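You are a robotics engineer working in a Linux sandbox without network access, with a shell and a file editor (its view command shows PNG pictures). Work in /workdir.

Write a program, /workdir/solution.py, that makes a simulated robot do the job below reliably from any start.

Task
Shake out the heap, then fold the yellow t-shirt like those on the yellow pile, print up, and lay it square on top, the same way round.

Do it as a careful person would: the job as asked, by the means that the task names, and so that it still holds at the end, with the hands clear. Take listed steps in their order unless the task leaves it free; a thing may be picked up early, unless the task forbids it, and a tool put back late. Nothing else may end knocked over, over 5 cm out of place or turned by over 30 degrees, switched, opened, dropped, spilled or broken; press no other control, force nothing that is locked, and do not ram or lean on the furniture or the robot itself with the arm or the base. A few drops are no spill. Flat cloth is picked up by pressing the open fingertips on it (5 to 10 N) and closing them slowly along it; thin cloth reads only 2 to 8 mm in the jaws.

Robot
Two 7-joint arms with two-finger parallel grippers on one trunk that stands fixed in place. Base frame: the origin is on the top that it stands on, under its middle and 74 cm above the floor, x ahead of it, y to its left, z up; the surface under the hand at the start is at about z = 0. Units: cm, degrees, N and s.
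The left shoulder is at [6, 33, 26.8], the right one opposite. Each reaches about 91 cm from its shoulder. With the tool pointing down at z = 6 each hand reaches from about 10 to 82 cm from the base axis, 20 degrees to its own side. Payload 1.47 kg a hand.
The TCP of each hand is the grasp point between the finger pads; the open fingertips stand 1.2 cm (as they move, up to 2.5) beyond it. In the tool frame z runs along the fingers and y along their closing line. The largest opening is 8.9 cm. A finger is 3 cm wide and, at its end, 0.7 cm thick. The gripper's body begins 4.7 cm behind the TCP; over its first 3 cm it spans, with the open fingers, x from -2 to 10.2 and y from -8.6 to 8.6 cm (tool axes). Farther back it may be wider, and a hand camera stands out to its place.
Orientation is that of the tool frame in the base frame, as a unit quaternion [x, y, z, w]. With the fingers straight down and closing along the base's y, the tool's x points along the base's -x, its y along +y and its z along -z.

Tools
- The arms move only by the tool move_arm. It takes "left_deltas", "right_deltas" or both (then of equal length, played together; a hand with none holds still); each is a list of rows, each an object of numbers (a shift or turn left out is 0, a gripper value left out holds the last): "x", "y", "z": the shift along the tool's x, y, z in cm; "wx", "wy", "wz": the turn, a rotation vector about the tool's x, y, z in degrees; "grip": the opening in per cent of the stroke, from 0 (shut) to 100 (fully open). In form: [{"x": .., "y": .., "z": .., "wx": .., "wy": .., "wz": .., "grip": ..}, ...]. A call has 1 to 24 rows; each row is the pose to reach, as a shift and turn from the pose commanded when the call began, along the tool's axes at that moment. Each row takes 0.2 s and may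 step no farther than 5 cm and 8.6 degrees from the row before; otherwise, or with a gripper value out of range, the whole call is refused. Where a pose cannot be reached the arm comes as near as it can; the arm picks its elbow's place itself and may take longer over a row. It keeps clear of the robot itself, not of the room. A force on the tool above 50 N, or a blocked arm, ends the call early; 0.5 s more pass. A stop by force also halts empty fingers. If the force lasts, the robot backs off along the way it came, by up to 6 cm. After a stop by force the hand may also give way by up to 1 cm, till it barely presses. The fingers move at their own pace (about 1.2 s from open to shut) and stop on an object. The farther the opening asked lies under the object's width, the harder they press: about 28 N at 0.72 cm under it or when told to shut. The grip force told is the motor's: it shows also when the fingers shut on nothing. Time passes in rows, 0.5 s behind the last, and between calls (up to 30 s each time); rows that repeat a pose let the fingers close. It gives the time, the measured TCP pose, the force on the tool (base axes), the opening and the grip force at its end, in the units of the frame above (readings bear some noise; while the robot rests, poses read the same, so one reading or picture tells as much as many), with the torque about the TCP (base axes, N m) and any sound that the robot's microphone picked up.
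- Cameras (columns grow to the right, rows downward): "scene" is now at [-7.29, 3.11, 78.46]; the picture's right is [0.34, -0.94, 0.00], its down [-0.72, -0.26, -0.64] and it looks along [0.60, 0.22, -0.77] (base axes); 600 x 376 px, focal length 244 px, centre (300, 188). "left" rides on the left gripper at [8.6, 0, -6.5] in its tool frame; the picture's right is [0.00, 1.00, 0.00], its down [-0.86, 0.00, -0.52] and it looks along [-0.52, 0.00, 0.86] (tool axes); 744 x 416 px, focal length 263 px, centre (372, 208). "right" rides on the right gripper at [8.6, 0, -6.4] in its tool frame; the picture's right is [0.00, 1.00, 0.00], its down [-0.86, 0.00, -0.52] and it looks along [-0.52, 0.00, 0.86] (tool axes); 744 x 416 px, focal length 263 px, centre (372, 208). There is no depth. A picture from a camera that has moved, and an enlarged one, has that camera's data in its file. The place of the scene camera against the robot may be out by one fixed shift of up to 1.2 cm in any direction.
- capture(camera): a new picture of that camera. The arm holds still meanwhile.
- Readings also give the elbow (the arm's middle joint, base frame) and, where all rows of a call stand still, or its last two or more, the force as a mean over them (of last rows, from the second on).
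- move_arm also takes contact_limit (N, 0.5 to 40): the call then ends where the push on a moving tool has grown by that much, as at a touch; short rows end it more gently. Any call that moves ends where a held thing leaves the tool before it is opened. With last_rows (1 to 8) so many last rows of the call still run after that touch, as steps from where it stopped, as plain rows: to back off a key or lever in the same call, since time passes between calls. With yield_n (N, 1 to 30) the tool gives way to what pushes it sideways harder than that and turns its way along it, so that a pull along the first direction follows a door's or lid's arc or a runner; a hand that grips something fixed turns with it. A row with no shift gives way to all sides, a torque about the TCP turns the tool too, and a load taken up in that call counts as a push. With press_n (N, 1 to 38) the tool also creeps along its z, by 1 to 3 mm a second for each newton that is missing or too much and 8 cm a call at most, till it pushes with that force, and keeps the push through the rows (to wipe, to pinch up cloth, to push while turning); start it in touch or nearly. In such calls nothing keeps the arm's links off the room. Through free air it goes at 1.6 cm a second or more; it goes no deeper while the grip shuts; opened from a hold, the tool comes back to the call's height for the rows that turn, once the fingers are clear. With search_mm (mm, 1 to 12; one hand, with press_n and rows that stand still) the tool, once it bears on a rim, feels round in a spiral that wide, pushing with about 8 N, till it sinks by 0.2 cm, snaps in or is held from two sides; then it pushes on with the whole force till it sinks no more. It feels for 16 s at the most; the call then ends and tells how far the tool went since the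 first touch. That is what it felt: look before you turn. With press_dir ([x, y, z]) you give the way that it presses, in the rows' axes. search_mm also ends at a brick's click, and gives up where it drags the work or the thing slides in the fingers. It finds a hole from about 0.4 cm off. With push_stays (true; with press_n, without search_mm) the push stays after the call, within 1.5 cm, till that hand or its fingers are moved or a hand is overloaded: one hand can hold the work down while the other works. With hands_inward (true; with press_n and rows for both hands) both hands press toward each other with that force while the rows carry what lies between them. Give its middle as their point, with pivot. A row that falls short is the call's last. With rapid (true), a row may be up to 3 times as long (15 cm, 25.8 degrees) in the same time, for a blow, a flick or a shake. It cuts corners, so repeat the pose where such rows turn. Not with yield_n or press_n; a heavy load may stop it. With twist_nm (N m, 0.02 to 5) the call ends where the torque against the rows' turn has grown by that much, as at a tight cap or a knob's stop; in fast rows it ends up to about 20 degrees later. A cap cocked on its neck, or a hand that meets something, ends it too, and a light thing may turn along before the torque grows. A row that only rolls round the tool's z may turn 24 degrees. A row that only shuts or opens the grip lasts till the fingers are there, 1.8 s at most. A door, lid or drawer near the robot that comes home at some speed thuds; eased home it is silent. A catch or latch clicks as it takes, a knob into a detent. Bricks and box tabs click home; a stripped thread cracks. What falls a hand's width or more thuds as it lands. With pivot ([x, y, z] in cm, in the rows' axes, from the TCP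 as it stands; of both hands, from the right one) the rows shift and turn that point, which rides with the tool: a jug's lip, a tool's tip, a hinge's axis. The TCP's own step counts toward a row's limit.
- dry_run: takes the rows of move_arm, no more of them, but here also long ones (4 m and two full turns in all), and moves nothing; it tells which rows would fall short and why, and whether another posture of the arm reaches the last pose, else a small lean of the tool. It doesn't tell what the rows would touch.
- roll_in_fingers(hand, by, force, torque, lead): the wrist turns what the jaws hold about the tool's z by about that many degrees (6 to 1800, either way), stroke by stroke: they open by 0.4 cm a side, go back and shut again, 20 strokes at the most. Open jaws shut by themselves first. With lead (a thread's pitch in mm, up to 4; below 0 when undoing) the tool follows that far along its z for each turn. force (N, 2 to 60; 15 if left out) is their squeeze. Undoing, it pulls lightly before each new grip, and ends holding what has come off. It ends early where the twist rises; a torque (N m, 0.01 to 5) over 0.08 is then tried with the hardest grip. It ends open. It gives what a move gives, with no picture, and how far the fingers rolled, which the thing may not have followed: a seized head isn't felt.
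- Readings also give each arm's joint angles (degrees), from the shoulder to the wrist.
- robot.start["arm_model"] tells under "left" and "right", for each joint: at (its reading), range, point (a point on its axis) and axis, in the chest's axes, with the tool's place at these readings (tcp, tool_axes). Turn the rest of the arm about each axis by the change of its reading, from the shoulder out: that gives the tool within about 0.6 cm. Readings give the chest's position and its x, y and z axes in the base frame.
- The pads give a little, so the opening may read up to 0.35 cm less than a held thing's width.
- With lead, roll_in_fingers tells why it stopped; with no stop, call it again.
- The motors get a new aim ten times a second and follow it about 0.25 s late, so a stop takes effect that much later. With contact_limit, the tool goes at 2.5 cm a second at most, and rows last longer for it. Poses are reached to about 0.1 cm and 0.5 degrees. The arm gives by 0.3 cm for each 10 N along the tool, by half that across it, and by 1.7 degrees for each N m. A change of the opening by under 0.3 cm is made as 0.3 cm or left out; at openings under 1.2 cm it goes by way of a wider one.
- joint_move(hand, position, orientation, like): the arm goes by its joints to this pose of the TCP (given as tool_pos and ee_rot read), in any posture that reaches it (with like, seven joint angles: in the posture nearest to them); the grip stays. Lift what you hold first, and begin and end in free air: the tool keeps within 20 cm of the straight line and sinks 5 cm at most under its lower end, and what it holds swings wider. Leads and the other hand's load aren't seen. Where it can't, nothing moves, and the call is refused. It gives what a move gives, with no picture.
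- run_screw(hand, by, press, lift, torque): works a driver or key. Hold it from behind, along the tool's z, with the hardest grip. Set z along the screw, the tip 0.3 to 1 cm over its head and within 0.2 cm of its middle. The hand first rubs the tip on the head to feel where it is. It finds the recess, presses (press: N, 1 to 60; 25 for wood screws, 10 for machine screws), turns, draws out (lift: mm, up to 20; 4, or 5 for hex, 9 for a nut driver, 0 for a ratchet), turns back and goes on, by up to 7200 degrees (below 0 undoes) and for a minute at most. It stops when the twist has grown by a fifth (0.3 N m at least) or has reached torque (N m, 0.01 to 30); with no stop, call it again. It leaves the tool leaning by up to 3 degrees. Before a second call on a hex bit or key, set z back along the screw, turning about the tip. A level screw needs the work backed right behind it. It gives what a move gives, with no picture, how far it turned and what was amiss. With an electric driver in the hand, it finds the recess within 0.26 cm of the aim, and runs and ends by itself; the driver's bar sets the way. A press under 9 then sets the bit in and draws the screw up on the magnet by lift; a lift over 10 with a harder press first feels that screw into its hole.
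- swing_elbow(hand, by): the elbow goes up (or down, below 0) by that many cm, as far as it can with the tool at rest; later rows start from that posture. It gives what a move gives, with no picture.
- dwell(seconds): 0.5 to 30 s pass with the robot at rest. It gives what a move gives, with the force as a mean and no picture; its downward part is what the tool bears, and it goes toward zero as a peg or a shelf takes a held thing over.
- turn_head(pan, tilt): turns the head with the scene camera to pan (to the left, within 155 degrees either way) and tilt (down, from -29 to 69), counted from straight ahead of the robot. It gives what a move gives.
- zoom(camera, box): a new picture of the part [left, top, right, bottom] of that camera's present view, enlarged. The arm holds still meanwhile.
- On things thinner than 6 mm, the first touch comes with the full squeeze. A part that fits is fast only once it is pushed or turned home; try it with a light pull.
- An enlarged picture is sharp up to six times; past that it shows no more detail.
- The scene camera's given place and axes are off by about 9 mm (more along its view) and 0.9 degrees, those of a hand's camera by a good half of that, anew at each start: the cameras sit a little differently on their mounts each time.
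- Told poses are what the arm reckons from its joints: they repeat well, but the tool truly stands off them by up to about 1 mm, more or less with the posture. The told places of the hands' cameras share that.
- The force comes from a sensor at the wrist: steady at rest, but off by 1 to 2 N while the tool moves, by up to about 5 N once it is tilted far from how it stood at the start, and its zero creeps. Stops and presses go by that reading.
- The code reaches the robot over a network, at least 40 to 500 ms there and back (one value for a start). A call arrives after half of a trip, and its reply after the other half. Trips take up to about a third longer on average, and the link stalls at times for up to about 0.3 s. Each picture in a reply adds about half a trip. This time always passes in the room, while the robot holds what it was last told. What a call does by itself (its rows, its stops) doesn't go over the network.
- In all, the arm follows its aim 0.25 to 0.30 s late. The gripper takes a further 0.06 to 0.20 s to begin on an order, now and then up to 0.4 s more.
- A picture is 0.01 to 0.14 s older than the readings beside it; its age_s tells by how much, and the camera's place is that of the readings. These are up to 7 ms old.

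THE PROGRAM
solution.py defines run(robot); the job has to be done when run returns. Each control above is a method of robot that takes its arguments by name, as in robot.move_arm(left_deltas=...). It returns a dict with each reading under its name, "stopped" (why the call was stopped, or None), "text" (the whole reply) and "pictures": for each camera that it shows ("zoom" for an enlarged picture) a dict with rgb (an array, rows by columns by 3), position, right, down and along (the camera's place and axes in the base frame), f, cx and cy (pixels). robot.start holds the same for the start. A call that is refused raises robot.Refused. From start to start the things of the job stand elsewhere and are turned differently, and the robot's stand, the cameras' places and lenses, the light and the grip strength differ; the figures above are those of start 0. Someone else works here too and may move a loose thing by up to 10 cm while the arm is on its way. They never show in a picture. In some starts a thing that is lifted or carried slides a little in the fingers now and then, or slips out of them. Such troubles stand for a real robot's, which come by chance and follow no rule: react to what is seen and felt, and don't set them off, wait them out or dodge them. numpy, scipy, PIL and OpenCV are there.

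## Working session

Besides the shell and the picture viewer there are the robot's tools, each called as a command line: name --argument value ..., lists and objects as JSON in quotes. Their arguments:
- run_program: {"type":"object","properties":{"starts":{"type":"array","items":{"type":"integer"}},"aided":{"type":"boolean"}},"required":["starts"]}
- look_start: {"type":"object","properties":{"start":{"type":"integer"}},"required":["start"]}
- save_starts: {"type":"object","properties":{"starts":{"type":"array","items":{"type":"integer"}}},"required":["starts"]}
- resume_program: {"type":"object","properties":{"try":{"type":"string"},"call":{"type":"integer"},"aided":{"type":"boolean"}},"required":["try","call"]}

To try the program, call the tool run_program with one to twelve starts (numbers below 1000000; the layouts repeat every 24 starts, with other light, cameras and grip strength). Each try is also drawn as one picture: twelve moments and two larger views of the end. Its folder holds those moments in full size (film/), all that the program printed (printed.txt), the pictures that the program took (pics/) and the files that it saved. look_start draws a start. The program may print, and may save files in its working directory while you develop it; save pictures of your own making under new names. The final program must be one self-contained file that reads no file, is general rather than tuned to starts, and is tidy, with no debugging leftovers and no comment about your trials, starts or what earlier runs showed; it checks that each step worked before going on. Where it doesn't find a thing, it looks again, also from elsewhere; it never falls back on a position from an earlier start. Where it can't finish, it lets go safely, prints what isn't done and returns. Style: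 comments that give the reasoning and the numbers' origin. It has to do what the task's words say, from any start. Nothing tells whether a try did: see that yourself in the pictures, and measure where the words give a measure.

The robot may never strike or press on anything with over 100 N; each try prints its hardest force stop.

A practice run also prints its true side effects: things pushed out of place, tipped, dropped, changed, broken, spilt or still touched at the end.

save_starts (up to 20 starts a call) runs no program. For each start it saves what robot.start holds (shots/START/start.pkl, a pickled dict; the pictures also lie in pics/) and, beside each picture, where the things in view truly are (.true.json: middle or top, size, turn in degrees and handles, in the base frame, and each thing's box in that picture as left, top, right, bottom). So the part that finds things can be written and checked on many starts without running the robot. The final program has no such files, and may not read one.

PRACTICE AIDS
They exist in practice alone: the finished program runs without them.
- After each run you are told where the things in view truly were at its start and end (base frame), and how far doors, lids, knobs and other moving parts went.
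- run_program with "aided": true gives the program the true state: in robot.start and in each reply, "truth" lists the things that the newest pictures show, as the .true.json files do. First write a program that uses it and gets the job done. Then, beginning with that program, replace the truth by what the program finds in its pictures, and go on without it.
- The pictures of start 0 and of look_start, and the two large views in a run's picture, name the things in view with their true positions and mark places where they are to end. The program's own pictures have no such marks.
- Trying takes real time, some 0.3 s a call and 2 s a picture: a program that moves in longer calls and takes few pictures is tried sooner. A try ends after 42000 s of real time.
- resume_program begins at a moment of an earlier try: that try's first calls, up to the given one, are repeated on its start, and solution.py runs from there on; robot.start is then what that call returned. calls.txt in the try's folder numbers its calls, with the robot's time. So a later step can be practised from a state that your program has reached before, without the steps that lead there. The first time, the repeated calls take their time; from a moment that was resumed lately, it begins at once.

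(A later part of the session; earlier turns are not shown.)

```bash
cd /workdir; sed -n 1,260p src/d_job.py
```

```text
# ---------------------------------------------------------------------- the job

# The shirt lying flat, in cm from the middle of its hem.
HEM, LENGTH, SLEEVE_TIP = 30.0, 42.0, vec(22.0, 31.0)
PILE_TOP = 4.1


class Flat(Frame):
    """The shirt lying open: a frame on its hem, with its corners in that frame."""

    def __init__(self, origin, angle, hems=None, sleeves=None, length=LENGTH, patch=None):
        super().__init__(origin, angle)
        self.hems = hems or {k: vec(k * HEM / 2, 0) for k in (1, -1)}
        self.sleeves = sleeves or {k: SLEEVE_TIP * (k, 1) for k in (1, -1)}
        self.length, self.patch = length, patch


class Style:
    opening, bite, anchored, roll, width, arch, spare = 45, 3.5, True, 0.0, 18.0, 0.7, 0.8
    sleeve_back = 0.0
    half_from_neck, half_opening = True, 45
    carry_opening, overhang, carry_anchored = 65, 1.5, False
    keep_sharp = True


def arc(frame, start, end, rise):
    """From the pinch over to the other side of a crease. It stays inside the half circle,
    so the cloth is never taut and what lies on the table is not dragged."""
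    t = np.radians([0, 35, 70, 110, 145, 180])[:, None]
    points = start + (end - start) * (1 - np.cos(t)) / 2
    return frame.world(np.c_[points, TIP + rise * np.sin(t) + 1.0 * t / np.pi])


def fold_work(frame, edge, inward, crease, opening, bite, roll, slack):
    """Folds the rim point `edge` over a crease that lies `crease` cm from it along `inward`."""
    half_jaw = opening * 0.089 / 2
    reach = max(crease - bite, 1.0)
    start = edge + inward * (bite if Style.anchored else bite - half_jaw)
    end = edge + inward * (crease + reach - Style.spare)
    points = arc(frame, start, end, max(Style.arch * reach, 2.5))
    way = inward @ frame.axes
    lean = -way * roll * vec(0, 0.1, 0.4, 0.7, 1, 1)[:, None]
    return points, heading(way), slack, lean


def side_fold(shirt, k):
    inward = vec(-k, 0)
    hem = shirt.hems[k] + (0, 1.6)
    sleeve = shirt.sleeves[k] + vec(-k * 0.78, 0.63) * Style.sleeve_back
    return [fold_work(shirt, p, inward, abs(p[0]) - Style.width / 2, Style.opening, Style.bite, Style.roll, 15)
            for p in (hem, sleeve)]


def half_fold(shirt):
    x = Style.width / 2 - 2.0
    bite = Style.half_opening * 0.089 - 0.5
    if Style.half_from_neck:
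        y, inward, crease = shirt.length - 1.0, vec(0, -1), shirt.length / 2 - 0.5
    else:
        y, inward, crease = 0.0, vec(0, 1), shirt.length / 2 - 0.5
    return [fold_work(shirt, vec(k * x, y), inward, crease, Style.half_opening, bite, 0.0, 30) for k in (1, -1)]


def packet_of(shirt):
    if Style.half_from_neck:
        return Frame(shirt.world((0, LENGTH / 4)), shirt.angle + 180), LENGTH / 2, False
    return Frame(shirt.world((0, 3 * LENGTH / 4)), shirt.angle), LENGTH / 2, True


def lay_profile(depth):
    """(ahead, z) from shaking to lying, for cloth that hangs `depth` cm from the fingertips.
    It touches down at a shallow slope, so the lowest edge trails instead of tucking under,
    and is drawn a little at the end to pull it smooth."""
    top = depth + TIP + 3
    return np.array([[depth / 2, top + 10], [depth + 6, top], [depth - 4, top - 7], [3, TIP + 2.2], [0, TIP + 0.8]])


class Layout:
    """Finds places on the table where the cloth has room and the hands can do their work."""

    def __init__(self, room, things):
        self.room = room
        self.grid = lattice(np.arange(-20, 82, 2), np.arange(-60, 62, 2))
        self.free = np.minimum(room.free(self.grid), norm(self.grid[..., None, :] - things).min(-1) - 3)
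        self.reach = {}
        for hand, high in product(HANDS, (False, True)):
            rooms = []
            for turn in (-100, 0, 100) if high else (-120, -60, 0, 60, 120):
                poses = np.concatenate([at_height(self.grid, 46.0 if high else TIP),
                                        bearing(hand, self.grid)[..., None] + turn, 0 * self.grid], -1)
                rooms.append(room.clearance(hand, within_reach(hand, poses) if high else poses))
            self.reach[hand, high] = np.max(rooms, 0)

    def value(self, layer, points):
        cells = np.moveaxis((points[..., :2] - self.grid[0, 0]) / 2, -1, 0)
        return ndimage.map_coordinates(layer, cells, order=1, cval=-20)

    def places(self, cloth, tasks, angles, hands=None):
        """For each angle the best frame and its room. cloth: local points that must lie on free
        table; tasks: pairs of lists of local points, one list for each hand."""
        origins = lattice(np.arange(4, 70, 1.5), np.arange(-44, 46, 1.5)).reshape(-1, 2)
        found = []
        for angle in angles:
            turned = Frame((0, 0), angle)

            def reached(hand, points):
                return np.min([self.value(self.reach[hand, p[2] > 25], origins + p[:2]) for p in turned.world(points)], 0)

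            rooms = [self.value(self.free, origins + p) for p in turned.world(cloth)]
            for first, second in tasks:
                rooms.append(np.max([np.minimum(reached(h, first), reached(OTHER[h], second)) for h in hands or HANDS], 0))
            # Of places that are all roomy enough, the one with the most room all round is taken.
            rooms = np.array(rooms)
            best = np.argmax(np.minimum(rooms.min(0), ENOUGH + 2) + 0.1 * np.minimum(rooms, 12).mean(0))
            found.append((rooms[:, best].min(), Frame(origins[best], angle)))
        return found

    def flat_places(self):
        """Frames for the open shirt, with what each is worth to the folds that follow."""
        shirt = Flat((0, 0), 90)
        folds = [side_fold(shirt, 1), side_fold(shirt, -1), half_fold(shirt)]
        tasks = [[work[0][[0, -1]] for work in fold] for fold in folds]
        tasks.append([np.insert(lay_profile(LENGTH)[[1, -1]], 0, k * (HEM / 2 - 2), 1) for k in (1, -1)])
        cloth = [p * (k, 1) for k in (1, -1) for p in (vec(HEM / 2, 0), vec(HEM / 2, 12), SLEEVE_TIP, vec(12, LENGTH), vec(4, 0),
                                                       vec(4, LENGTH + 2), vec(HEM / 2, 22))]
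        found = []
        for clear, frame in self.places(cloth, tasks, np.arange(-180, 180, 15)):
            if clear > -2:
                shirt = Flat(frame.origin, frame.angle)
                worths = [plan_work(self.room, fold)[3] for fold in (side_fold(shirt, 1), side_fold(shirt, -1), half_fold(shirt))]
                found.append((min(clear, *worths) + 0.3 * np.mean(worths), frame))
        return found


class Job:
    def __init__(self, robot):
        self.room = find_room(list(robot.start["pictures"].values()))
        self.arms = Arms(robot, self.room)
        self.head = None
        self.pile = self.layout = self.flat_places = None

    # ---- looking

    def picture(self, camera):
        return self.arms.call("capture", camera=camera)["pictures"][camera]

    def scene(self, pan, tilt):
        if self.head != (pan, tilt):
            self.arms.call("turn_head", pan=pan, tilt=tilt)
            self.head = pan, tilt
        return self.picture("scene")

    def look_down(self, hand, centre, z, size):
        """The patch at a place, seen by a hand's camera from just high enough to show all of it:
        clear of the fingers the camera sees from 7 degrees one side of straight down to 42 the other."""
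        height = z + size / 1.02
        views = np.array([pose(hand, centre + (0.39 * (height - z) - 8.6) * along(yaw), height - 6.5, yaw)
                          for yaw in np.arange(0, 360, 20)])
        views = np.r_[views, within_reach(hand, views)]
        worth = np.minimum(self.room.clearance(hand, views), ENOUGH) - abs(views[:, 3] - bearing(hand, views)) / 200
        self.arms.travel({hand: views[np.argmax(worth)]}, AJAR)
        seen = patches(self.picture(hand), self.room, z)
        return min(seen, key=lambda patch: norm(patch.centre - centre) - patch.area / 30, default=None)

    def nearer_hand(self, point):
        return min(HANDS, key=lambda hand: norm(point - SHOULDER[hand][:2]))

    def measure_packet(self, centre, z, hand=None):
        """Looks at a folded shirt from above, again if it is not in the middle of the view."""
        for _ in range(3):
            patch = self.look_down(hand or self.nearer_hand(centre), centre, z, 38)
            if patch is None:
                break
            if not patch.cut and norm(patch.centre - centre) < 4:
                return Packet(patch)
            centre = patch.centre
        raise Trouble("no folded shirt is seen there")

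    def survey(self):
        """Finds the pile and what else lies on the table."""
        pictures = [self.picture(hand) for hand in HANDS] + [self.scene(pan, 58) for pan in (-115, -55, 0)]
        things = [other_things(picture, self.room) for picture in pictures]
        seen = [patch for picture in pictures for patch in patches(picture, self.room, PILE_TOP)]
        for patch in sorted(seen, key=lambda p: -p.box()[3] - min(len(p.printed()), 200) / 1000):
            try:
                pile = self.measure_packet(patch.centre, PILE_TOP)
            except Trouble:
                continue
            if pile.fill > 0.9:
                things += [pile.patch.outline[::6], other_things(pile.patch.picture, self.room)]
                self.pile, self.layout = pile, Layout(self.room, np.concatenate(things))
                self.flat_places = [(worth + 0.5 * self.stack_plan(*packet_of(frame))[0], frame)
                                    for worth, frame in self.layout.flat_places()]
                return
        raise Trouble("the yellow pile was not found")

    def look(self):
        """The loose shirt as the head sees it, enlarged."""
        for pan, tilt in ((0, 58), (40, 58), (-40, 58), (0, 40)):
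            picture = self.scene(pan, tilt)
            loose = [p for p in patches(picture, self.room, 0.5) if norm(p.centre - self.pile.origin) > 16]
            if loose and not loose[0].cut:
                pixels = project(picture, at_height(loose[0].outline, 0.5))
                box = np.r_[np.maximum(pixels.min(0) - 12, 0), np.minimum(pixels.max(0) + 12, picture["rgb"].shape[1::-1])]
                enlarged = self.arms.call("zoom", camera="scene", box=box.astype(int).tolist())["pictures"]["zoom"]
                return min(patches(enlarged, self.room, 0.5) + loose[:1],
                           key=lambda p: norm(p.centre - loose[0].centre) + 3 * (p is loose[0]))
        raise Trouble("the shirt is not in view")

    # ---- gripping

    def take(self, patch, paths, opening=AJAR, anchored=False, floor=0.0):
        """Pinches at the start of each path. From just above, each hand's camera corrects the
        place; the paths are returned with that correction."""
        starts = {}
        for hand, path in paths.items():
            onward = unit(path[-1, :2] - path[0, :2])
            starts[hand] = shifted(path[0], -onward * opening * 0.089 / 2) if anchored else path[0]
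        self.arms.travel({hand: raised(path[0], HOVER - TIP) for hand, path in paths.items()}, opening)
        shifts = {hand: self.correction(patch, hand, start[:2]) for hand, start in starts.items()}
        draws = {hand: paths[hand][0, :2] - starts[hand][:2] for hand in paths} if anchored else None
        self.arms.pinch({hand: shifted(starts[hand], shifts[hand]) for hand in paths}, floor, draws)
        return shifts

    def correction(self, patch, hand, point):
        shift, agreement = realign(patch, self.picture(hand), point)
        if agreement < 0.85 or abs(shift).max() > 4.2:
            raise Trouble("the cloth is not where it was seen")
        return shift

    @staticmethod
    def tip_grip(patch, tip):
        """Just inside a tip, closing toward it: that takes the tip and nothing under or over it."""
        inward = patch.inward(tip, 3.5)[0]
        return tip + 1.6 * inward, heading(inward)

    def shake(self, tops, times):
        beat = vec(-11, -11, 0, 0)
        self.arms.play({h: top + np.outer(np.tile(beat, times), vec(0, 0, 1, 0, 0, 0)) for h, top in tops.items()})

    # ---- opening the heap

    def trail_plan(self, patch, tip, hands):
        """A way to lift the shirt by one tip and draw it out toward that hand's own side."""
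        point, closing = self.tip_grip(patch, tip)
        plans = []
        for hand in hands:
            task = [(0, 0, 12), (0, 50, 58)], [(0, 30, TIP), (0, 46, TIP)]
            cloth = list(product((-9, 9), (10, 25, 40, 52)))
            for clear, frame in self.layout.places(cloth, [task], -90 * SIDE[hand] + vec(-15, 0, 15), [hand]):
                points = np.r_[at_height([point, point], vec(TIP, 16)), frame.world([(0, 36, 66), (0, 54, 57), (0, 0, 12)])]
                # The tool turns with the arm, as a twist does no harm to cloth hanging from one tip.
                turn = bearing(hand, points) - bearing(hand, point)
                paths, _, tight, worth = plan_work(self.room, [(points, closing + turn, 45)], [hand])
                plans.append((worth + min(clear, ENOUGH), tight, paths))
        return max(plans, key=lambda plan: plan[0])

    def trail(self, paths):
```

```bash
cd /workdir; sed -n 260,502p src/d_job.py
```

```text
    def trail(self, paths):
        (hand, path), = paths.items()
        self.arms.follow({hand: path[1:3]}, 11)
        self.shake({hand: path[2]}, 2)
        self.arms.follow({hand: path[3]}, 7)
        self.arms.follow({hand: path[4]})
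        self.arms.check_hold([hand])

    def far_tip(self, hand):
        """What hung lowest from this hand now lies farthest from it."""
        patch = self.look()
        return patch, patch.farthest(lambda p: norm(p - self.arms.pose(hand)[:2]))

    def shake_out(self, heap):
        """Hung from any point, a shirt's lowest point is one of its corners, and hung from that,
        the corner across from it. Ends with the shirt laid down from these two."""
        hand = self.nearer_hand(heap.centre)
        heap = self.look_down(hand, heap.centre, 1.0, 34) or heap
        tips = sorted(heap.tips(), key=lambda tip: heap.inward(tip, 6.0)[1])[:3]
        plans = [self.trail_plan(heap, tip, [hand]) for tip in tips]
        _, tight, paths = max(plans, key=lambda plan: min(plan[1], 1.5))
        self.need(tight)
        self.take(heap, paths)
        self.trail(paths)

        patch, tip = self.far_tip(hand)
        _, tight, paths = self.trail_plan(patch, tip, [OTHER[hand]])
        self.need(tight)
        self.take(patch, paths)
        self.arms.let_go([hand])
        self.arms.park([hand])
        self.trail(paths)

        patch, tip = self.far_tip(OTHER[hand])
        held = self.arms.pose(OTHER[hand])
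        paths = self.spread_plan([self.tip_grip(patch, tip), (held[:2], held[3] - 90)], [hand, OTHER[hand]], held)
        self.take(patch, {hand: paths[hand]})
        self.spread(paths)

    @staticmethod
    def need(clearance):
        if clearance < TOO_TIGHT:
            raise Trouble("there is no room for the hands there")

    def carry_works(self, grips, frame, sign, span, depth, slack):
        """Both hands' ways from their grips up to the shaking and down into a frame;
        sign tells on which side of the frame the first grip ends."""
        (a, _), (b, _) = grips
        turn = wrap(heading(sign * frame.axes[0]) - heading(a - b))
        profile = lay_profile(depth)
        middle = ((a + b) / 2 + frame.world((0, profile[0, 0]))) / 2
        works = []
        for k, (point, closing) in zip((1, -1), grips):
            halfway = middle + k * along(heading(a - b) + turn / 2) * norm(a - b) / 2
            points = np.r_[at_height([point, point, halfway], vec(TIP, 14, 0.7 * profile[0, 1])),
                           frame.world(np.insert(profile, 0, k * sign * span / 2, 1))]
            works.append((points, closing + turn * np.r_[0, 0, 0.5, np.ones(len(profile))], slack))
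        return works, turn

    def best_carry(self, candidates, hands=None, held=None):
        """candidates: (worth of the place, works, turn). Plans the likeliest few in full."""
        plans = []
        for place, works, turn in sorted(candidates, key=lambda c: abs(c[2]) / 60 - c[0])[:5]:
            try:
                paths, _, tight, worth = plan_work(self.room, works, hands, held)
            except Trouble:
                continue
            plans.append((place + worth - abs(turn) / 90, tight, paths))
        _, tight, paths = max(plans, key=lambda plan: plan[0], default=(0, -9, None))
        self.need(tight)
        return paths

    def spread_plan(self, grips, hands=None, held=None):
        span, depth = float(np.clip(norm(grips[0][0] - grips[1][0]) + 3, 30, 50)), 35.0
        lay = [np.insert(lay_profile(depth)[[1, -1]], 0, k * span / 2, 1) for k in (1, -1)]
        regrip = [[(k * 14, depth - 5, TIP), (k * span / 2, 0, TIP)] for k in (1, -1)]
        cloth = [(k * x, y) for k in (1, -1) for x, y in ((span / 2 + 2, 0), (span / 2, 16), (16, depth), (4, depth + 3), (4, 0))]
        candidates = []
        for clear, frame in self.layout.places(cloth, [lay, regrip], (-45, -30, -15, 0, 15, 30, 45, 150, 180, 210)):
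            for sign in (1, -1):
                works, turn = self.carry_works(grips, frame, sign, span, depth, 60)
                if abs(turn) < 150:
                    # Drawn toward the robot, the far end lies where it is best seen and reached.
                    candidates.append((min(clear, ENOUGH) - abs(wrap(frame.angle)) / 120, works, turn))
        return self.best_carry(candidates, hands, held)

    def flat_plan(self, hem, width, turn_over):
        grips = [(hem.world((k * (width / 2 - 2.0), 1.6)), hem.angle) for k in (1, -1)]
        candidates = []
        for worth, frame in self.flat_places:
            works, turn = self.carry_works(grips, Frame(frame.world((0, 2.5)), frame.angle), -1 if turn_over else 1,
                                           HEM - 4, LENGTH - 3, 15)
            if abs(turn) < 150:
                candidates.append((worth, works, turn))
        return self.best_carry(candidates)

    def spread(self, paths):
        """Lifts the shirt by both grips, draws it taut, shakes it and lays it down."""
        arms = self.arms
        outward = {hand: unit(paths[hand][3, :2] - paths[OTHER[hand]][3, :2]) for hand in HANDS}
        planned = norm(paths[LEFT][3, :2] - paths[RIGHT][3, :2])
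        span = min(norm(arms.pose(LEFT)[:2] - arms.pose(RIGHT)[:2]), planned)

        def at_span(index):
            return {hand: shifted(paths[hand][index], outward[hand] * (span - planned) / 2) for hand in HANDS}

        arms.follow({hand: np.r_[paths[hand][1:3], [top]] for hand, top in at_span(3).items()}, 9)
        # The cloth gives about 1 cm a newton, and a pinch holds at least 5 N.
        while True:
            arms.check_hold(HANDS)
            pull = -np.mean([arms.reading(hand, "force")[:2] @ outward[hand] for hand in HANDS])
            if pull > 1.2 or span > planned + 6:
                break
            span += 2.5
            arms.follow(at_span(3))
        span -= np.clip(pull - 0.8, 0, 2.5)
        self.shake(at_span(3), 2)
        arms.follow(at_span(4), 7)
        arms.follow(at_span(slice(5, None)))
        arms.check_hold(HANDS)
        arms.let_go(HANDS)
        arms.park()

    def choose_tips(self, patch):
        """The sharper end of the longest line, and the tip that lies farthest off that line."""
        ends = sorted(patch.ends(), key=lambda p: patch.inward(p, 7.0)[1], reverse=not Style.keep_sharp)
        line = Frame(ends[0], heading(ends[1] - ends[0]))
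        return ends[0], patch.farthest(lambda p: abs(line.local(p)[:, 0]))

    def find_hem(self, patch):
        return find_hem(patch)

    def find_flat(self, patch):
        raise NotImplementedError

    def lay_flat(self):
        """Looks and regrips until the shirt lies open, print down, where it can be folded."""
        shaken = False
        for _ in range(12):
            try:
                patch = self.look()
                hem, flat = self.find_hem(patch), self.find_flat(patch)
                print_up = len(patch.printed()) > 20
                if flat and not print_up and shaken and self.foldable(flat):
                    return flat
                if hem and shaken:
                    paths = self.flat_plan(*hem, print_up)
                elif shaken and norm(np.subtract(*patch.ends())) > 38:
                    paths = self.spread_plan([self.tip_grip(patch, tip) for tip in self.choose_tips(patch)])
                else:
                    self.shake_out(patch)
                    shaken = True
                    continue
                self.take(patch, paths)
                self.spread(paths)
            except Trouble as trouble:
                self.recover(trouble)
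        raise Trouble("the shirt would not lie flat")

    def foldable(self, shirt):
        return all(plan_work(self.room, fold)[2] > TOO_TIGHT for fold in (side_fold(shirt, 1), side_fold(shirt, -1), half_fold(shirt)))

    def recover(self, trouble):
        """Sets down whatever is held in the table's middle, and clears the view."""
        print("trying again:", trouble)
        arms = self.arms
        high = [hand for hand in HANDS if arms.holds(hand) and arms.pose(hand)[2] > 16]
        if high:
            arms.travel({hand: pose(hand, vec(30, 14 * SIDE[hand]), 10) for hand in high})
        arms.let_go([hand for hand in HANDS if arms.pose(hand)[2] < 16] or [LEFT])
        arms.park()

    # ---- folding

    def fold_over(self, patch, works, opening):
        paths, _, tight, _ = plan_work(self.room, works)
        self.need(tight)
        shifts = self.take(patch, paths, opening, Style.anchored)
        self.arms.follow({hand: shifted(path[1:], shifts[hand]) for hand, path in paths.items()}, 3.0)
        self.arms.check_hold(HANDS)
        self.arms.let_go(HANDS, opening)
        self.arms.park()

    def fold(self, shirt):
        patch = shirt.patch
        for k in (1, -1):
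            self.fold_over(patch, side_fold(shirt, k), Style.opening)
            patch = self.look()
        self.fold_over(patch, half_fold(shirt), Style.half_opening)
        return self.look()

    # ---- stacking

    def stack_plan(self, packet, length, turn_over=False):
        """The hand, its way up from the packet's collar end, and its way down onto the pile."""
        pile, hand = self.pile, self.nearer_hand(self.pile.origin)
        half_jaw = Style.carry_opening * 0.089 / 2
        bite = 2 * half_jaw - 0.6
        depth = length - bite
        carry = PILE_TOP + TIP + depth + 4
        grip = length / 2 - (bite if Style.carry_anchored else bite - half_jaw)
        lift = packet.world([(0, grip, TIP), (0, grip - 0.2 * depth, TIP + 0.5 * depth),
                             (0, grip - 0.6 * depth, TIP + 0.95 * depth), (0, grip - 0.8 * depth, carry)])
        end = length / 2 - bite + 0.5
        back, top = end - depth - Style.overhang, PILE_TOP + TIP
        lay = pile.world([(0, back - 2, carry), (0, back, top + depth), (0, back + 0.5 * depth, top + 0.7 * depth),
                          (0, end - 2.5, top + 3), (0, end, top + 0.5)])

        def best(points, yaw, leans):
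            yaw = pose(hand, points.mean(0), 0, yaw)[3]
            paths = np.array([np.c_[points, np.tile(np.r_[yaw, lean], (len(points), 1))] for lean in leans])
            paths[:, 1:] = within_reach(hand, paths[:, 1:])
            rooms = self.room.clearance(hand, subdivide(paths, 2)).min(-1)
            worths = np.minimum(rooms, ENOUGH) + 4 * np.minimum(rooms - 1, 0) - (norm(leans) / 14) ** 2
            return max(zip(worths, rooms, paths), key=lambda option: option[0])

        plans = []
        for flip, turn in product((90, -90), (0, 10, -10, 20, -20, 30, -30)):
            yaw = packet.angle + flip + turn
            up = best(lift, yaw, np.outer((0, 10, -10, 20, -20), along(yaw)))
            down = best(lay, pile.angle + flip + turn + 180 * turn_over,
                        np.outer((0, -6, 6, -12, -20), along(bearing(hand, lay[-1]))))
            plans.append((min(up[0], down[0]) - abs(turn) / 15, min(up[1], down[1]), hand, up[2], down[2]))
        return max(plans, key=lambda plan: plan[0])

    def stack(self, packet, turn_over=False):
        arms = self.arms
        _, tight, hand, up, down = self.stack_plan(packet, packet.length, turn_over)
        load = [(k * 5, d, 4.5) for k in (1, -1) for d in (8, 16)]
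        self.need(tight)
        shift = self.take(packet.patch, {hand: up}, Style.carry_opening, Style.carry_anchored, 0.8)[hand]
        arms.follow({hand: shifted(up[1:], shift)}, 3.5)
        arms.check_hold([hand])
        self.peek("lifted")
        arms.travel({hand: down[0]}, load=load)
        arms.check_hold([hand])
        self.peek("over")
        arms.follow({hand: down[1:]}, 2.5)
        self.peek("laid")
        arms.let_go([hand], Style.carry_opening)

    def peek(self, tag):
        pass
```

```bash
cd /workdir; cat src/y_log.py src/z10.py; cat work/build.sh work/all.sh; cat work/mock.py work/view.py work/t10.py
```

```text
# ================================================================ trial harness (not part of the final program)
import pickle, time, traceback, json
HEAPS = [(51.2,29.5),(43.6,-3.6),(51.6,27.2),(43.6,5.2),(48.1,-4.7),(45.8,15.9),(46.5,0.1),(47.3,28.1),(47.4,11.3),(48.8,0.5),(46.3,-3.6),(52.1,34.9),
         (44.3,8.7),(37.4,29.2),(47.9,12.3),(43.1,-6.6),(38.4,22.8),(41.3,20.7),(47.0,16.0),(45.9,18.8),(39.7,24.8),(44.4,-4.0),(47.5,19.0),(37.8,2.5)]
class T:
    truth = {}; n = 0; k = 0; t0 = time.time(); tag = ''; job = None
def log(*a):
    with open('log.txt', 'a') as f: print(*[np.round(x, 1).tolist() if isinstance(x, (np.ndarray, float, np.floating)) else x for x in a], file=f)
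def note_truth(r):
    by = {}
    for t in r.get('truth') or []: by.setdefault(t['name'], []).append(t)
    T.truth.update(by); return by
def shirt_truth(): return T.truth['yellow t-shirt'][0]
_call = Arms.call
def call(self, control, **a):
    try: r = _call(self, control, **a)
    except Exception as e:
        log('REFUSED', control, repr(e)[:300]); raise
    T.n += 1; by = note_truth(r); L = self.last
    if control in ('capture', 'zoom'):
        name = a['camera'] if control == 'capture' else 'zoom'
        p = dict(r['pictures'][name]); T.k += 1
        p['jpg'] = cv2.imencode('.jpg', p.pop('rgb')[..., ::-1], [1, 96, cv2.IMWRITE_JPEG_SAMPLING_FACTOR, cv2.IMWRITE_JPEG_SAMPLING_FACTOR_444])[1].tobytes()
        p.update(truth=by, call=T.n, reading={k: v for k, v in L.items() if k not in ('pictures', 'text', 'truth', 'arm_model')})
        pickle.dump(p, open(f'p{T.k:03d}_{T.tag}_{name}.pkl', 'wb'))
        t = by.get('yellow t-shirt')
        log(f'[{T.n}] pic {T.k} {name}', *( ['TRUE', t[0].get('own_corners'), t[0].get('neck'), t[0].get('lies_open'), t[0].get('top_z')] if t else []))
    elif control != 'dry_run':
        out = [f"[{T.n} t={L['clock']} r={time.time()-T.t0:.0f}] {control[:4]}", {k: v for k, v in a.items() if 'deltas' not in k} or '']
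        for h in HANDS:
            if h + '_deltas' in a or a.get('hand') == h:
                p = self.pose(h); e = arm_balls(h, p)[-2]
                out += [h[0].upper(), len(a.get(h + '_deltas', [])), p, 'w', L[h + '_gripper_width'], 'F', L[h + '_force'], 'el', self.reading(h, 'elbow') - e, 'j', np.round(self.reading(h, 'joint angles')).astype(int)]
        log(*out, 'STOPPED ' + str(r['stopped']) if r.get('stopped') else '')
    return r
Arms.call = call
def traced(cls, name, show=None):
    f = getattr(cls, name)
    def g(self, *a, **k):
        old, T.tag = T.tag, (name if name not in ('look', 'take', 'correction', 'look_down', 'measure_packet', 'far_tip') else T.tag + '-' + name[:4]); log('>>', name); t = time.process_time()
        try: r = f(self, *a, **k)
        except Trouble as e:
            log('<< TROUBLE', name, e); raise
        finally: T.tag = old
        if show: log('<<', name, *show(r), 'cpu', time.process_time() - t)
        return r
    setattr(cls, name, g)
def layout_of(robot):
    note_truth(robot.start)
    if 'yellow t-shirt' in T.truth: c = shirt_truth()['centre'][:2]
    else: c = None
    return None if c is None else int(np.argmin(norm(np.array(HEAPS) - c)))
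_need = Job.need
def need(c):
    log('   need', float(c)); _need(c)
Job.need = staticmethod(need)
_realign = realign
def realign(patch, picture, point):
    r = _realign(patch, picture, point); log('   realign', point, r[0], round(float(r[1]), 3)); return r
def t_find_hem(self, patch):
    own = find_hem(patch)
    c = np.array(shirt_truth()['own_corners']); tips = patch.tips()
    log('   own hem', None if own is None else (np.round(own[0].origin, 1).tolist(), round(own[0].angle), round(own[1], 1)), 'tips', tips, 'area', patch.area, 'print', len(patch.printed()))
    if own is not None and norm(own[0].origin - c[:2, :2].mean(0)) < 4.5: return own
    if norm(c[0] - c[1]) < 21 or not len(tips): return None
    near = [tips[np.argmin(norm(tips - p[:2]))] for p in c[:2]]
    if max(norm(n - p[:2]) for n, p in zip(near, c)) > 4: return None
    a, b = near
    if patch.covers(Frame((a + b) / 2, heading(a - b) + 90).world([(0, 5.0)]))[0] < 1: a, b = b, a
    log('   truth hem used')
    return Frame((a + b) / 2, heading(a - b) + 90), norm(a - b)
def t_find_flat(self, patch):
    t = shirt_truth(); c = np.array(t['own_corners'])[:, :2]; neck = vec(*t['neck'][:2])
    o = c[:2].mean(0); f = Frame(o, heading((neck - o) + 0.5 * (c[2:].mean(0) - o)))
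    l = f.local(c); n = f.local(neck); log('   local', l, n)
    hems = {int(np.sign(p[0])): p for p in l[:2]}; sl = {int(np.sign(p[0])): p for p in l[2:]}
    if len(hems) < 2 or len(sl) < 2 or abs(l[:2, 0]).min() < 12.5 or abs(l[2:, 0]).min() < 16.5 or n[1] < 34: return None
    ys = f.local(patch.outline)[:, 1]; xs = f.local(patch.outline)[:, 0]
    length = ys.max() - np.median(ys[(ys < 6) & (abs(xs) < 10)]); log('   flat length', length)
    if length < 38: return None
    return Flat(o, f.angle, hems, sl, length, patch)
Job.find_hem, Job.find_flat = t_find_hem, t_find_flat
def peek(self, tag):
    old, T.tag = T.tag, tag
    try:
        h = RIGHT; p = self.arms.pose(h)
        self.picture(h)
        pic = self.scene(float(np.clip(np.round(heading(p[:2]) / 20) * 20, -150, 150)) if tag != 'lifted' else 0, 58)
        c = project(pic, p[:3] - (0, 0, 0 if tag == 'laid' else 10))
        box = np.clip(np.r_[c - (110, 70), c + (110, 70)], 0, (600, 376, 600, 376)).astype(int)
        if box[2] - box[0] > 30 and box[3] - box[1] > 30: self.arms.call('zoom', camera='scene', box=box.tolist())
    finally: T.tag = old
Job.peek = peek
_corr = Job.correction
def corr(self, patch, hand, point):
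    if T.tag.startswith('fold_over'):
        realign(patch, self.picture(hand), point); return vec(0, 0)
    return _corr(self, patch, hand, point)
Job.correction = corr
for n in ('survey', 'look', 'take', 'shake_out', 'trail', 'spread', 'fold_over', 'stack', 'recover', 'look_down', 'lay_flat'): traced(Job, n)
for n in ('flat_plan', 'spread_plan'): traced(Job, n, lambda r: [r[LEFT][[0, -1]], r[RIGHT][[0, -1]]])
traced(Job, 'measure_packet', lambda p: [p.origin, float(p.angle), p.width, p.length, round(p.fill, 3)])
_recover = Job.recover
def recover(self, trouble):
    T.fails = getattr(T, 'fails', 0) + 1
    if T.fails > 3: raise RuntimeError('too many troubles')
    _recover(self, trouble)
Job.recover = recover
_spread = Job.spread
def spread(self, paths):
    if self.arms.last['clock'] > 190: raise RuntimeError('too long')
    _spread(self, paths)
Job.spread = spread
VARIANTS = {  # layout: settings
    0:  dict(),
    5:  dict(anchored=False, keep_sharp=False, carry_opening=45),
    13: dict(opening=28, bite=2.1, carry_opening=85, keep_sharp=False),
    17: dict(opening=28, bite=2.1, roll=35.0, carry_anchored=True),
    18: dict(roll=35.0, keep_sharp=False, half_from_neck=False),
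    22: dict(opening=28, bite=2.1, anchored=False, sleeve_back=4.0),
    1:  dict(opening=28, bite=2.1, roll=35.0, sleeve_back=4.0, keep_sharp=False),
    3:  dict(roll=35.0, sleeve_back=4.0, carry_anchored=True, carry_opening=85),
    4:  dict(opening=28, bite=2.1, half_from_neck=False, carry_opening=45),
    8:  dict(opening=28, bite=2.1, anchored=False, roll=35.0, keep_sharp=False),
    12: dict(width=17.0, sleeve_back=4.0, carry_opening=85),
    15: dict(width=17.0, opening=28, bite=2.1, keep_sharp=False, carry_anchored=True),
}
def run(robot):
    s = layout_of(robot)
    for k, v in VARIANTS.get(s, {}).items(): setattr(Style, k, v)
    log('layout', s, VARIANTS.get(s)); job = Job(robot); log('room', job.room.angle, job.room.low, job.room.high)
    try:
        d = robot.dry_run(left_deltas=[{'z': -5.0}, {'x': -90.0}], right_deltas=[{'z': -5.0}, {'y': 1.0}]); T.n += 1
        log('dry', {k: v for k, v in d.items() if k != 'pictures'})
    except Exception as e: log('dry failed', e)
    try:
        job.arms.park(); job.survey(); log('pile truth', T.truth.get('folded yellow t-shirt'))
        log('places', [(round(w, 1), int(f.angle), f.world((0, 21)).round().tolist()) for w, f in job.flat_places])
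        job.arms.park()
        shirt = job.lay_flat(); log('FLAT', shirt.origin, float(shirt.angle)); print('flat at call', T.n)
        T.tag = 'folded'; patch = job.fold(shirt); print('folded at call', T.n)
        near = job.look_down(RIGHT, patch.centre, 1.5, 38)
        middle, sides, angle, fill = near.box(); q = int(np.round((shirt.angle + 180 * Style.half_from_neck - angle) / 90))
        packet = Frame(middle, angle + 90 * q); packet.length, packet.width, packet.patch = sides[q % 2], sides[1 - q % 2], near
        log('PACKET', middle, float(packet.angle), packet.width, packet.length, round(fill, 3)); print('packet', packet.width.round(1), packet.length.round(1), round(fill, 2))
        packet.length = min(packet.length, 25)
        job.stack(packet, not Style.half_from_neck)
        T.tag = 'end'; job.look_down(RIGHT, job.pile.origin, 6, 38); job.peek('final'); log('END', shirt_truth()); print('done')
    except Exception as e:
        log(traceback.format_exc()); print('failed:', repr(e)[:100])
        try: T.tag = 'fail'; job.scene(0, 58)
        except Exception: pass
#!/bin/bash
# usage: build.sh [extra files...]
cd /workdir; cat src/a_geo.py src/b_see.py src/b_see2.py src/c_arm.py src/d_job.py "$@" > solution.py; python3 -m py_compile solution.py
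#!/bin/bash
cd /workdir; export OMP_NUM_THREADS=1
python3 work/mock.py $(seq 0 11) > /tmp/m1.txt 2>&1 &  python3 work/mock.py $(seq 12 23) > /tmp/m2.txt 2>&1; wait
cat /tmp/m1.txt /tmp/m2.txt | grep -v "at call" | cut -c1-160 | tr '\n' '|' | sed 's/---/\n/g'
"""Kinematic stand-in with a scripted cloth, to find crashes and planning dead ends."""
import sys, os, pickle, time, shutil, numpy as np, cv2
from scipy.spatial.transform import Rotation as Rot
PILES={0:(35,-41,0),1:(-30,-38,-60),2:(28,-48,10),3:(-27,-42,-20),4:(-20,-38,-45),5:(30,-55,0),6:(-32,-41,-55),7:(22,-55,10),8:(-21,-40,-20),9:(-25,-37,-45),10:(-22,-38,-40),11:(32,-48,0),
12:(-25,-35,-40),13:(16,-56,0),14:(-24,-35,-45),15:(-28,-42,-70),16:(12,-58,0),17:(12,-54,-15),18:(25,-64,0),19:(30,-55,0),20:(22,-56,0),21:(-26,-45,-35),22:(31,-50,-20),23:(-34,-41,-35)}
PINK={0:(58,-46),2:(58,-43),5:(58,-56),7:(54,-52),11:(58,-44),13:(45,-50),16:(45,-50),17:(47,-54),18:(60,-58),19:(60,-55),20:(55,-52),22:(58,-50)}
def al(a): return np.array([np.cos(np.radians(a)),np.sin(np.radians(a))])
def W(o,a,P): P=np.array(P,float); return o+P[...,:1]*al(a-90)+P[...,1:]*al(a)
def hd(v): return np.degrees(np.arctan2(v[1],v[0]))
HALF=[(15,0),(15,22),(16.5,23.5),(22,31),(14,39),(5,42)]
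TEE=HALF+[(-x,y) for x,y in HALF[::-1]]
def circ(c,r): return np.array([c+r*al(a) for a in range(0,360,20)])
class Refused(Exception): pass
class Mock:
    Refused=Refused
    def __init__(s,start,seed=0):
        s.rng=np.random.default_rng(seed+start); s.start=dict(pickle.load(open(f'/workdir/shots/{start}/start.pkl','rb'))); d=s.start
        s.p={h:np.array(d[h+'_tool_pos'],float) for h in('left','right')}; s.R={h:Rot.from_quat(d[h+'_ee_rot']).as_matrix() for h in s.p}
        s.w={h:8.9 for h in s.p}; s.held={h:False for h in s.p}; s.clock=0; s.pan,s.tilt=d['head pan, tilt']; s.f=d['pictures']['scene']['f']; s.vel={h:np.array([1.,0]) for h in s.p}
        c=np.array(M.HEAPS[start]); a=s.rng.uniform(0,360); s.pile=PILES[start]; s.pink=np.array(PINK.get(start,(-5,-58)),float)
        s.set(c,a,[(11,0),(6,6),(4,11),(-5,8),(-10,6),(-9,-5),(0,-11),(7,-7)],None); s.stage=0; s.maxstep=0; s.tr=[]
        d['truth']=s.truth()
    def set(s,o,a,poly,green,corners=None,neck=(0,0),z=0.5):
        s.o,s.a,s.z=o,a,z; s.poly=W(o,a,poly); s.green=None if green is None else W(o,a,green)
        s.corners=W(o,a,corners if corners is not None else [(1,1),(2,2),(3,3),(4,1)]); s.neck=W(o,a,neck)
    def truth(s):
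        return [dict(name='yellow t-shirt',centre=[*s.o,1],own_corners=[[*c,0.1] for c in s.corners.round(1).tolist()],neck=[*s.neck.round(1).tolist(),0.1],lies_open=0,top_z=1)]
    def reply(s,**k):
        r=dict(stopped=None,text='',clock=round(s.clock,1),pictures={},truth=s.truth())
        both=all(s.held.values()); v=s.p['left']-s.p['right']; pull=max(np.linalg.norm(v)-getattr(s,'taut',99),0)*0.8 if both else 0
        for h in s.p:
            r.update({h+'_tool_pos':s.p[h].round(2).tolist(),h+'_ee_rot':Rot.from_matrix(s.R[h]).as_quat().round(3).tolist(),h+'_force':(v/np.linalg.norm(v)*pull*(-1 if h=='left' else 1)).round(1).tolist(),
                      h+'_gripper_width':0.35 if s.held[h] else round(s.w[h],2),h+'_elbow':[0,0,0],h+'_joint angles':[0]*7})
        r.update(k); return r
    def move_arm(s,left_deltas=None,right_deltas=None,rapid=False,press_n=None,**k):
        was=dict(s.held); n=0; rel={}
        for h,rows in (('left',left_deltas),('right',right_deltas)):
            if not rows: continue
            if not 1<=len(rows)<=24 or (n and n!=len(rows)): raise Refused('rows')
            n=len(rows); p0,R0=s.p[h].copy(),s.R[h].copy()
            for r in rows:
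                assert all(type(v) is float for v in r.values()),r
                p=p0+R0@[r.get(c,0) for c in 'xyz']; R=R0@Rot.from_rotvec([r.get('w'+c,0) for c in 'xyz'],degrees=True).as_matrix()
                m=3 if rapid else 1; turn=np.degrees(Rot.from_matrix(s.R[h].T@R).magnitude())
                if np.linalg.norm(p-s.p[h])>5*m-0.1 or turn>8.6*m-0.1: raise Refused(f'step {np.linalg.norm(p-s.p[h])} {turn}')
                if np.linalg.norm((p-s.p[h])[:2])>1: s.vel[h]=(p-s.p[h])[:2]
                s.p[h],s.R[h]=p,R
                assert p[2]>2.3,('too low',p)
                if 'grip' in r:
                    if not 0<=r['grip']<=100: raise Refused('grip')
                    s.w[h]=r['grip']*0.089
                    if r['grip']>10 and s.held[h]: s.held[h]=False; rel[h]=p
            if press_n: s.p[h][2]=2.7; s.held[h]=s.w[h]<0.1; s.taut=np.linalg.norm(s.p['left']-s.p['right'])+s.rng.uniform(0,5); s.lifted=False
            if s.held[h] and s.p[h][2]>40: s.lifted=True
        s.clock+=0.2*n+0.6+(1.2 if press_n else 0)
        one=[h for h in s.p if s.held[h]]
        if len(one)==1 and s.stage<2 and s.lifted and s.p[one[0]][2]<14:
            s.lifted=False; h=one[0]; s.set(s.p[h][:2].copy(),hd(-s.vel[h]),[(0,0),(8,20),(7,34),(s.rng.uniform(-5,5),s.rng.uniform(38,46)),(-8,30)],None)
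        if len(rel)==2:
            o=(rel['left']+rel['right'])[:2]/2; sp=np.linalg.norm(rel['left']-rel['right'])/2+2; a=hd(-s.vel['left'])+s.rng.normal(0,2); s.stage=max(s.stage,1)+1; k=s.rng.choice([-1,1])
            if s.stage==2: s.set(o,a,[(k*sp,-1),(k*6,20),(k*5,28),(-k*12,22),(-k*sp,8),(-k*sp,-2)],(0,6))
            if s.stage==3: s.set(o,a,[(sp,-2),(sp,3),(15,9),(14.5,32),(-14.5,32),(-15,9),(-sp,3),(-sp,-2)],(0,8) if k>0 else None,[(14.5,32),(-14.5,32),(20,0),(-20,0)])
            if s.stage==4: s.set(o-2.5*al(a)+s.rng.normal(0,0.7,2),a,TEE,None,[(15,0),(-15,0),(22,31),(-22,31)],(0,40))
            if s.stage==5: s.set(s.o,s.a,[(9.3,0),(9.3,41)]+TEE[5:],None)
            if s.stage==6: s.set(s.o,s.a,[(9.3,0),(9.3,41.5),(-9.3,41.5),(-9.3,0)],None)
            if s.stage==7:
                y=0 if M.Style.half_from_neck else 21
                s.set(s.o,s.a,[(9.3,y-.5),(9.3,y+21),(-9.3,y+21),(-9.3,y-.5)],(0,y+14),z=1.5)
        if len(rel)==1 and s.stage>=7: s.set(np.array(s.pile[:2],float),s.pile[2],[(9.5,10.5),(-9.5,10.5),(-9.5,-10.5),(9.5,-10.5)],(0,-3.5),z=6)
        return s.reply()
    def turn_head(s,pan,tilt):
        if abs(pan)>155 or not -29<=tilt<=69: raise Refused('head')
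        s.pan,s.tilt=pan,tilt; s.clock+=1.3; return s.reply()
    def dry_run(s,**k): return {}
    def dwell(s,seconds): s.clock+=seconds; return s.reply()
    def swing_elbow(s,hand,by): s.clock+=1; return s.reply()
    def cam(s,c):
        if c=='scene':
            a=np.r_[al(s.pan)*np.cos(np.radians(s.tilt)),-np.sin(np.radians(s.tilt))]; r=np.r_[al(s.pan-90),0]
            return dict(position=np.r_[-7.7*al(s.pan),78],right=r,down=np.cross(a,r),along=a,f=s.f,cx=300,cy=188),(600,376)
        R=s.R[c]; return dict(position=s.p[c]+R@[8.6,0,-6.5],right=R@[0,1,0],down=R@[-.857,0,-.515],along=R@[-.515,0,.857],f=263,cx=372,cy=208),(744,416)
    def draw(s,p,size):
        im=np.full((size[1],size[0],3),(125,125,118),np.uint8); u,v=np.meshgrid(np.arange(size[0])+.5,np.arange(size[1])+.5); uv=np.dstack([u,v]); o=np.array(s.pile[:2],float); a=s.pile[2]
        for P,z,col in [(circ(s.pink,10),1,(150,70,90)),(W(o,a,[(9.5,10.5),(-9.5,10.5),(-9.5,-10.5),(9.5,-10.5)]),4.1,(170,125,30)),(circ(W(o,a,(0,-3.5)),2.5),4.1,(50,85,55)),(s.poly,s.z,(170,125,30))]+([] if s.green is None else [(circ(s.green,2.5),s.z,(50,85,55))]):
            D=M.resample(P,0.5); D=np.c_[D,np.full(len(D),z)]; ok=(D-p['position'])@p['along']>3
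            if ok.sum()>3: cv2.fillPoly(im,[np.round((M.project(p,D[ok]).clip(-5000,5000)-.5)*16).astype(np.int32)],col,shift=4)
        return dict(p,rgb=im)
    def capture(s,camera): s.clock+=0.15; return s.reply(pictures={camera:s.draw(*s.cam(camera))})
    def zoom(s,camera,box):
        p,size=s.cam(camera); assert all(type(b) is int for b in box); k=min(size[0]/(box[2]-box[0]),size[1]/(box[3]-box[1])); c=np.array([box[0]+box[2],box[1]+box[3]])/2
        p.update(f=p['f']*k,cx=(p['cx']-c[0])*k+size[0]/2,cy=(p['cy']-c[1])*k+size[1]/2); return s.reply(pictures={'zoom':s.draw(p,size)})
if __name__=='__main__':
    import importlib.util
    for start in map(int,sys.argv[1:]):
        d=f'/tmp/mock/{start}'; shutil.rmtree(d,ignore_errors=True); os.makedirs(d); os.chdir(d)
        spec=importlib.util.spec_from_file_location('sol','/workdir/solution.py'); M=importlib.util.module_from_spec(spec); spec.loader.exec_module(M)
        t=time.time(); m=Mock(start); print('---',start); M.run(m)
        needs=[l.split()[1] for l in open('log.txt') if l.startswith('   need')]
        print('   clock',round(m.clock),'cpu',round(time.time()-t,1),'needs',*needs)
import glob,pickle,re,sys,os
import numpy as np, cv2
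sys.path.insert(0,'/workdir/work'); from sheet import *
exec(''.join(open('/workdir/src/'+f).read() for f in ('a_geo.py','b_see.py','b_see2.py','c_arm.py','d_job.py')))
def load(f):
    p=pickle.load(open(f,'rb'))
    if 'jpg' in p: p['rgb']=np.ascontiguousarray(cv2.imdecode(np.frombuffer(p['jpg'],np.uint8),1)[...,::-1])
    p['file']=f; return p
def bgr(p,gain=None):
    im=np.ascontiguousarray(p['rgb'][...,::-1]); g=gain or min(2.0,135/np.median(im)); return cv2.convertScaleAbs(im,alpha=g)
def start_of(d): return int(re.search(r'start(\d+)',d).group(1))
def runs(r): return sorted(glob.glob(f'/workdir/runs/{r:03d}_*'),key=start_of)
def room_of(d):
    m=re.search(r'room (\S+) (\[.*?\]) (\[.*?\])',open(d+'/log.txt').read()); return Room(float(m.group(1)),eval(m.group(2)),eval(m.group(3)))
def dot(im,p,P,col=(0,0,255),r=3,z=0.3):
    P=np.array(P,float); P=P if len(P)==3 else np.r_[P,z]
    cv2.circle(im,tuple(project(p,P).astype(int)),r,col,-1)
def truth_dots(im,p):
    t=p['truth'].get('yellow t-shirt')
    if t:
        for i,c in enumerate(t[0]['own_corners']): dot(im,p,c,(0,0,255) if i<2 else (255,0,0))
        dot(im,p,t[0]['neck'],(0,255,0))
def presses(d):
    """(call, hand, pose, width, force, pose before, force before)"""
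    L=[l for l in open(d+'/log.txt') if re.match(r'\[\d+ t=',l)]; out=[]
    pat=r'([LR]) \d+ (\[[^\]]*\]) w (\S+) F (\[[^\]]*\])'
    for a,b in zip(L,L[1:]):
        if 'press_n' in b:
            pre={m[0]:m for m in re.findall(pat,a)}; dt=float(re.search(r't=(\S+)',b).group(1))-float(re.search(r't=(\S+)',a).group(1))
            for m in re.findall(pat,b):
                if m[0] in pre: out.append((int(b[1:b.index(' ')]),{'L':'left','R':'right'}[m[0]],np.array(eval(m[1])),float(m[2]),eval(m[3]),eval(pre[m[0]][1]),eval(pre[m[0]][3]),dt))
    return out
exec(open('/workdir/work/view.py').read())
r=int(sys.argv[1]); ims=[];L=[]
for d in runs(r):
    log=open(d+'/log.txt').read(); room=room_of(d)
    # first zoom after every completed spread
    for m in re.finditer(r'>> spread\n((?:\[.*\n)+)>> look\n.*\n\[\d+\] pic (\d+) zoom',log):
        p=load(glob.glob(d+f'/p{int(m.group(2)):03d}*')[0]); im=bgr(p); truth_dots(im,p); ims.append(im); L.append(f'{start_of(d)}:{p["call"]}')
sheet(ims,'work/a.png',5,380,L)
```

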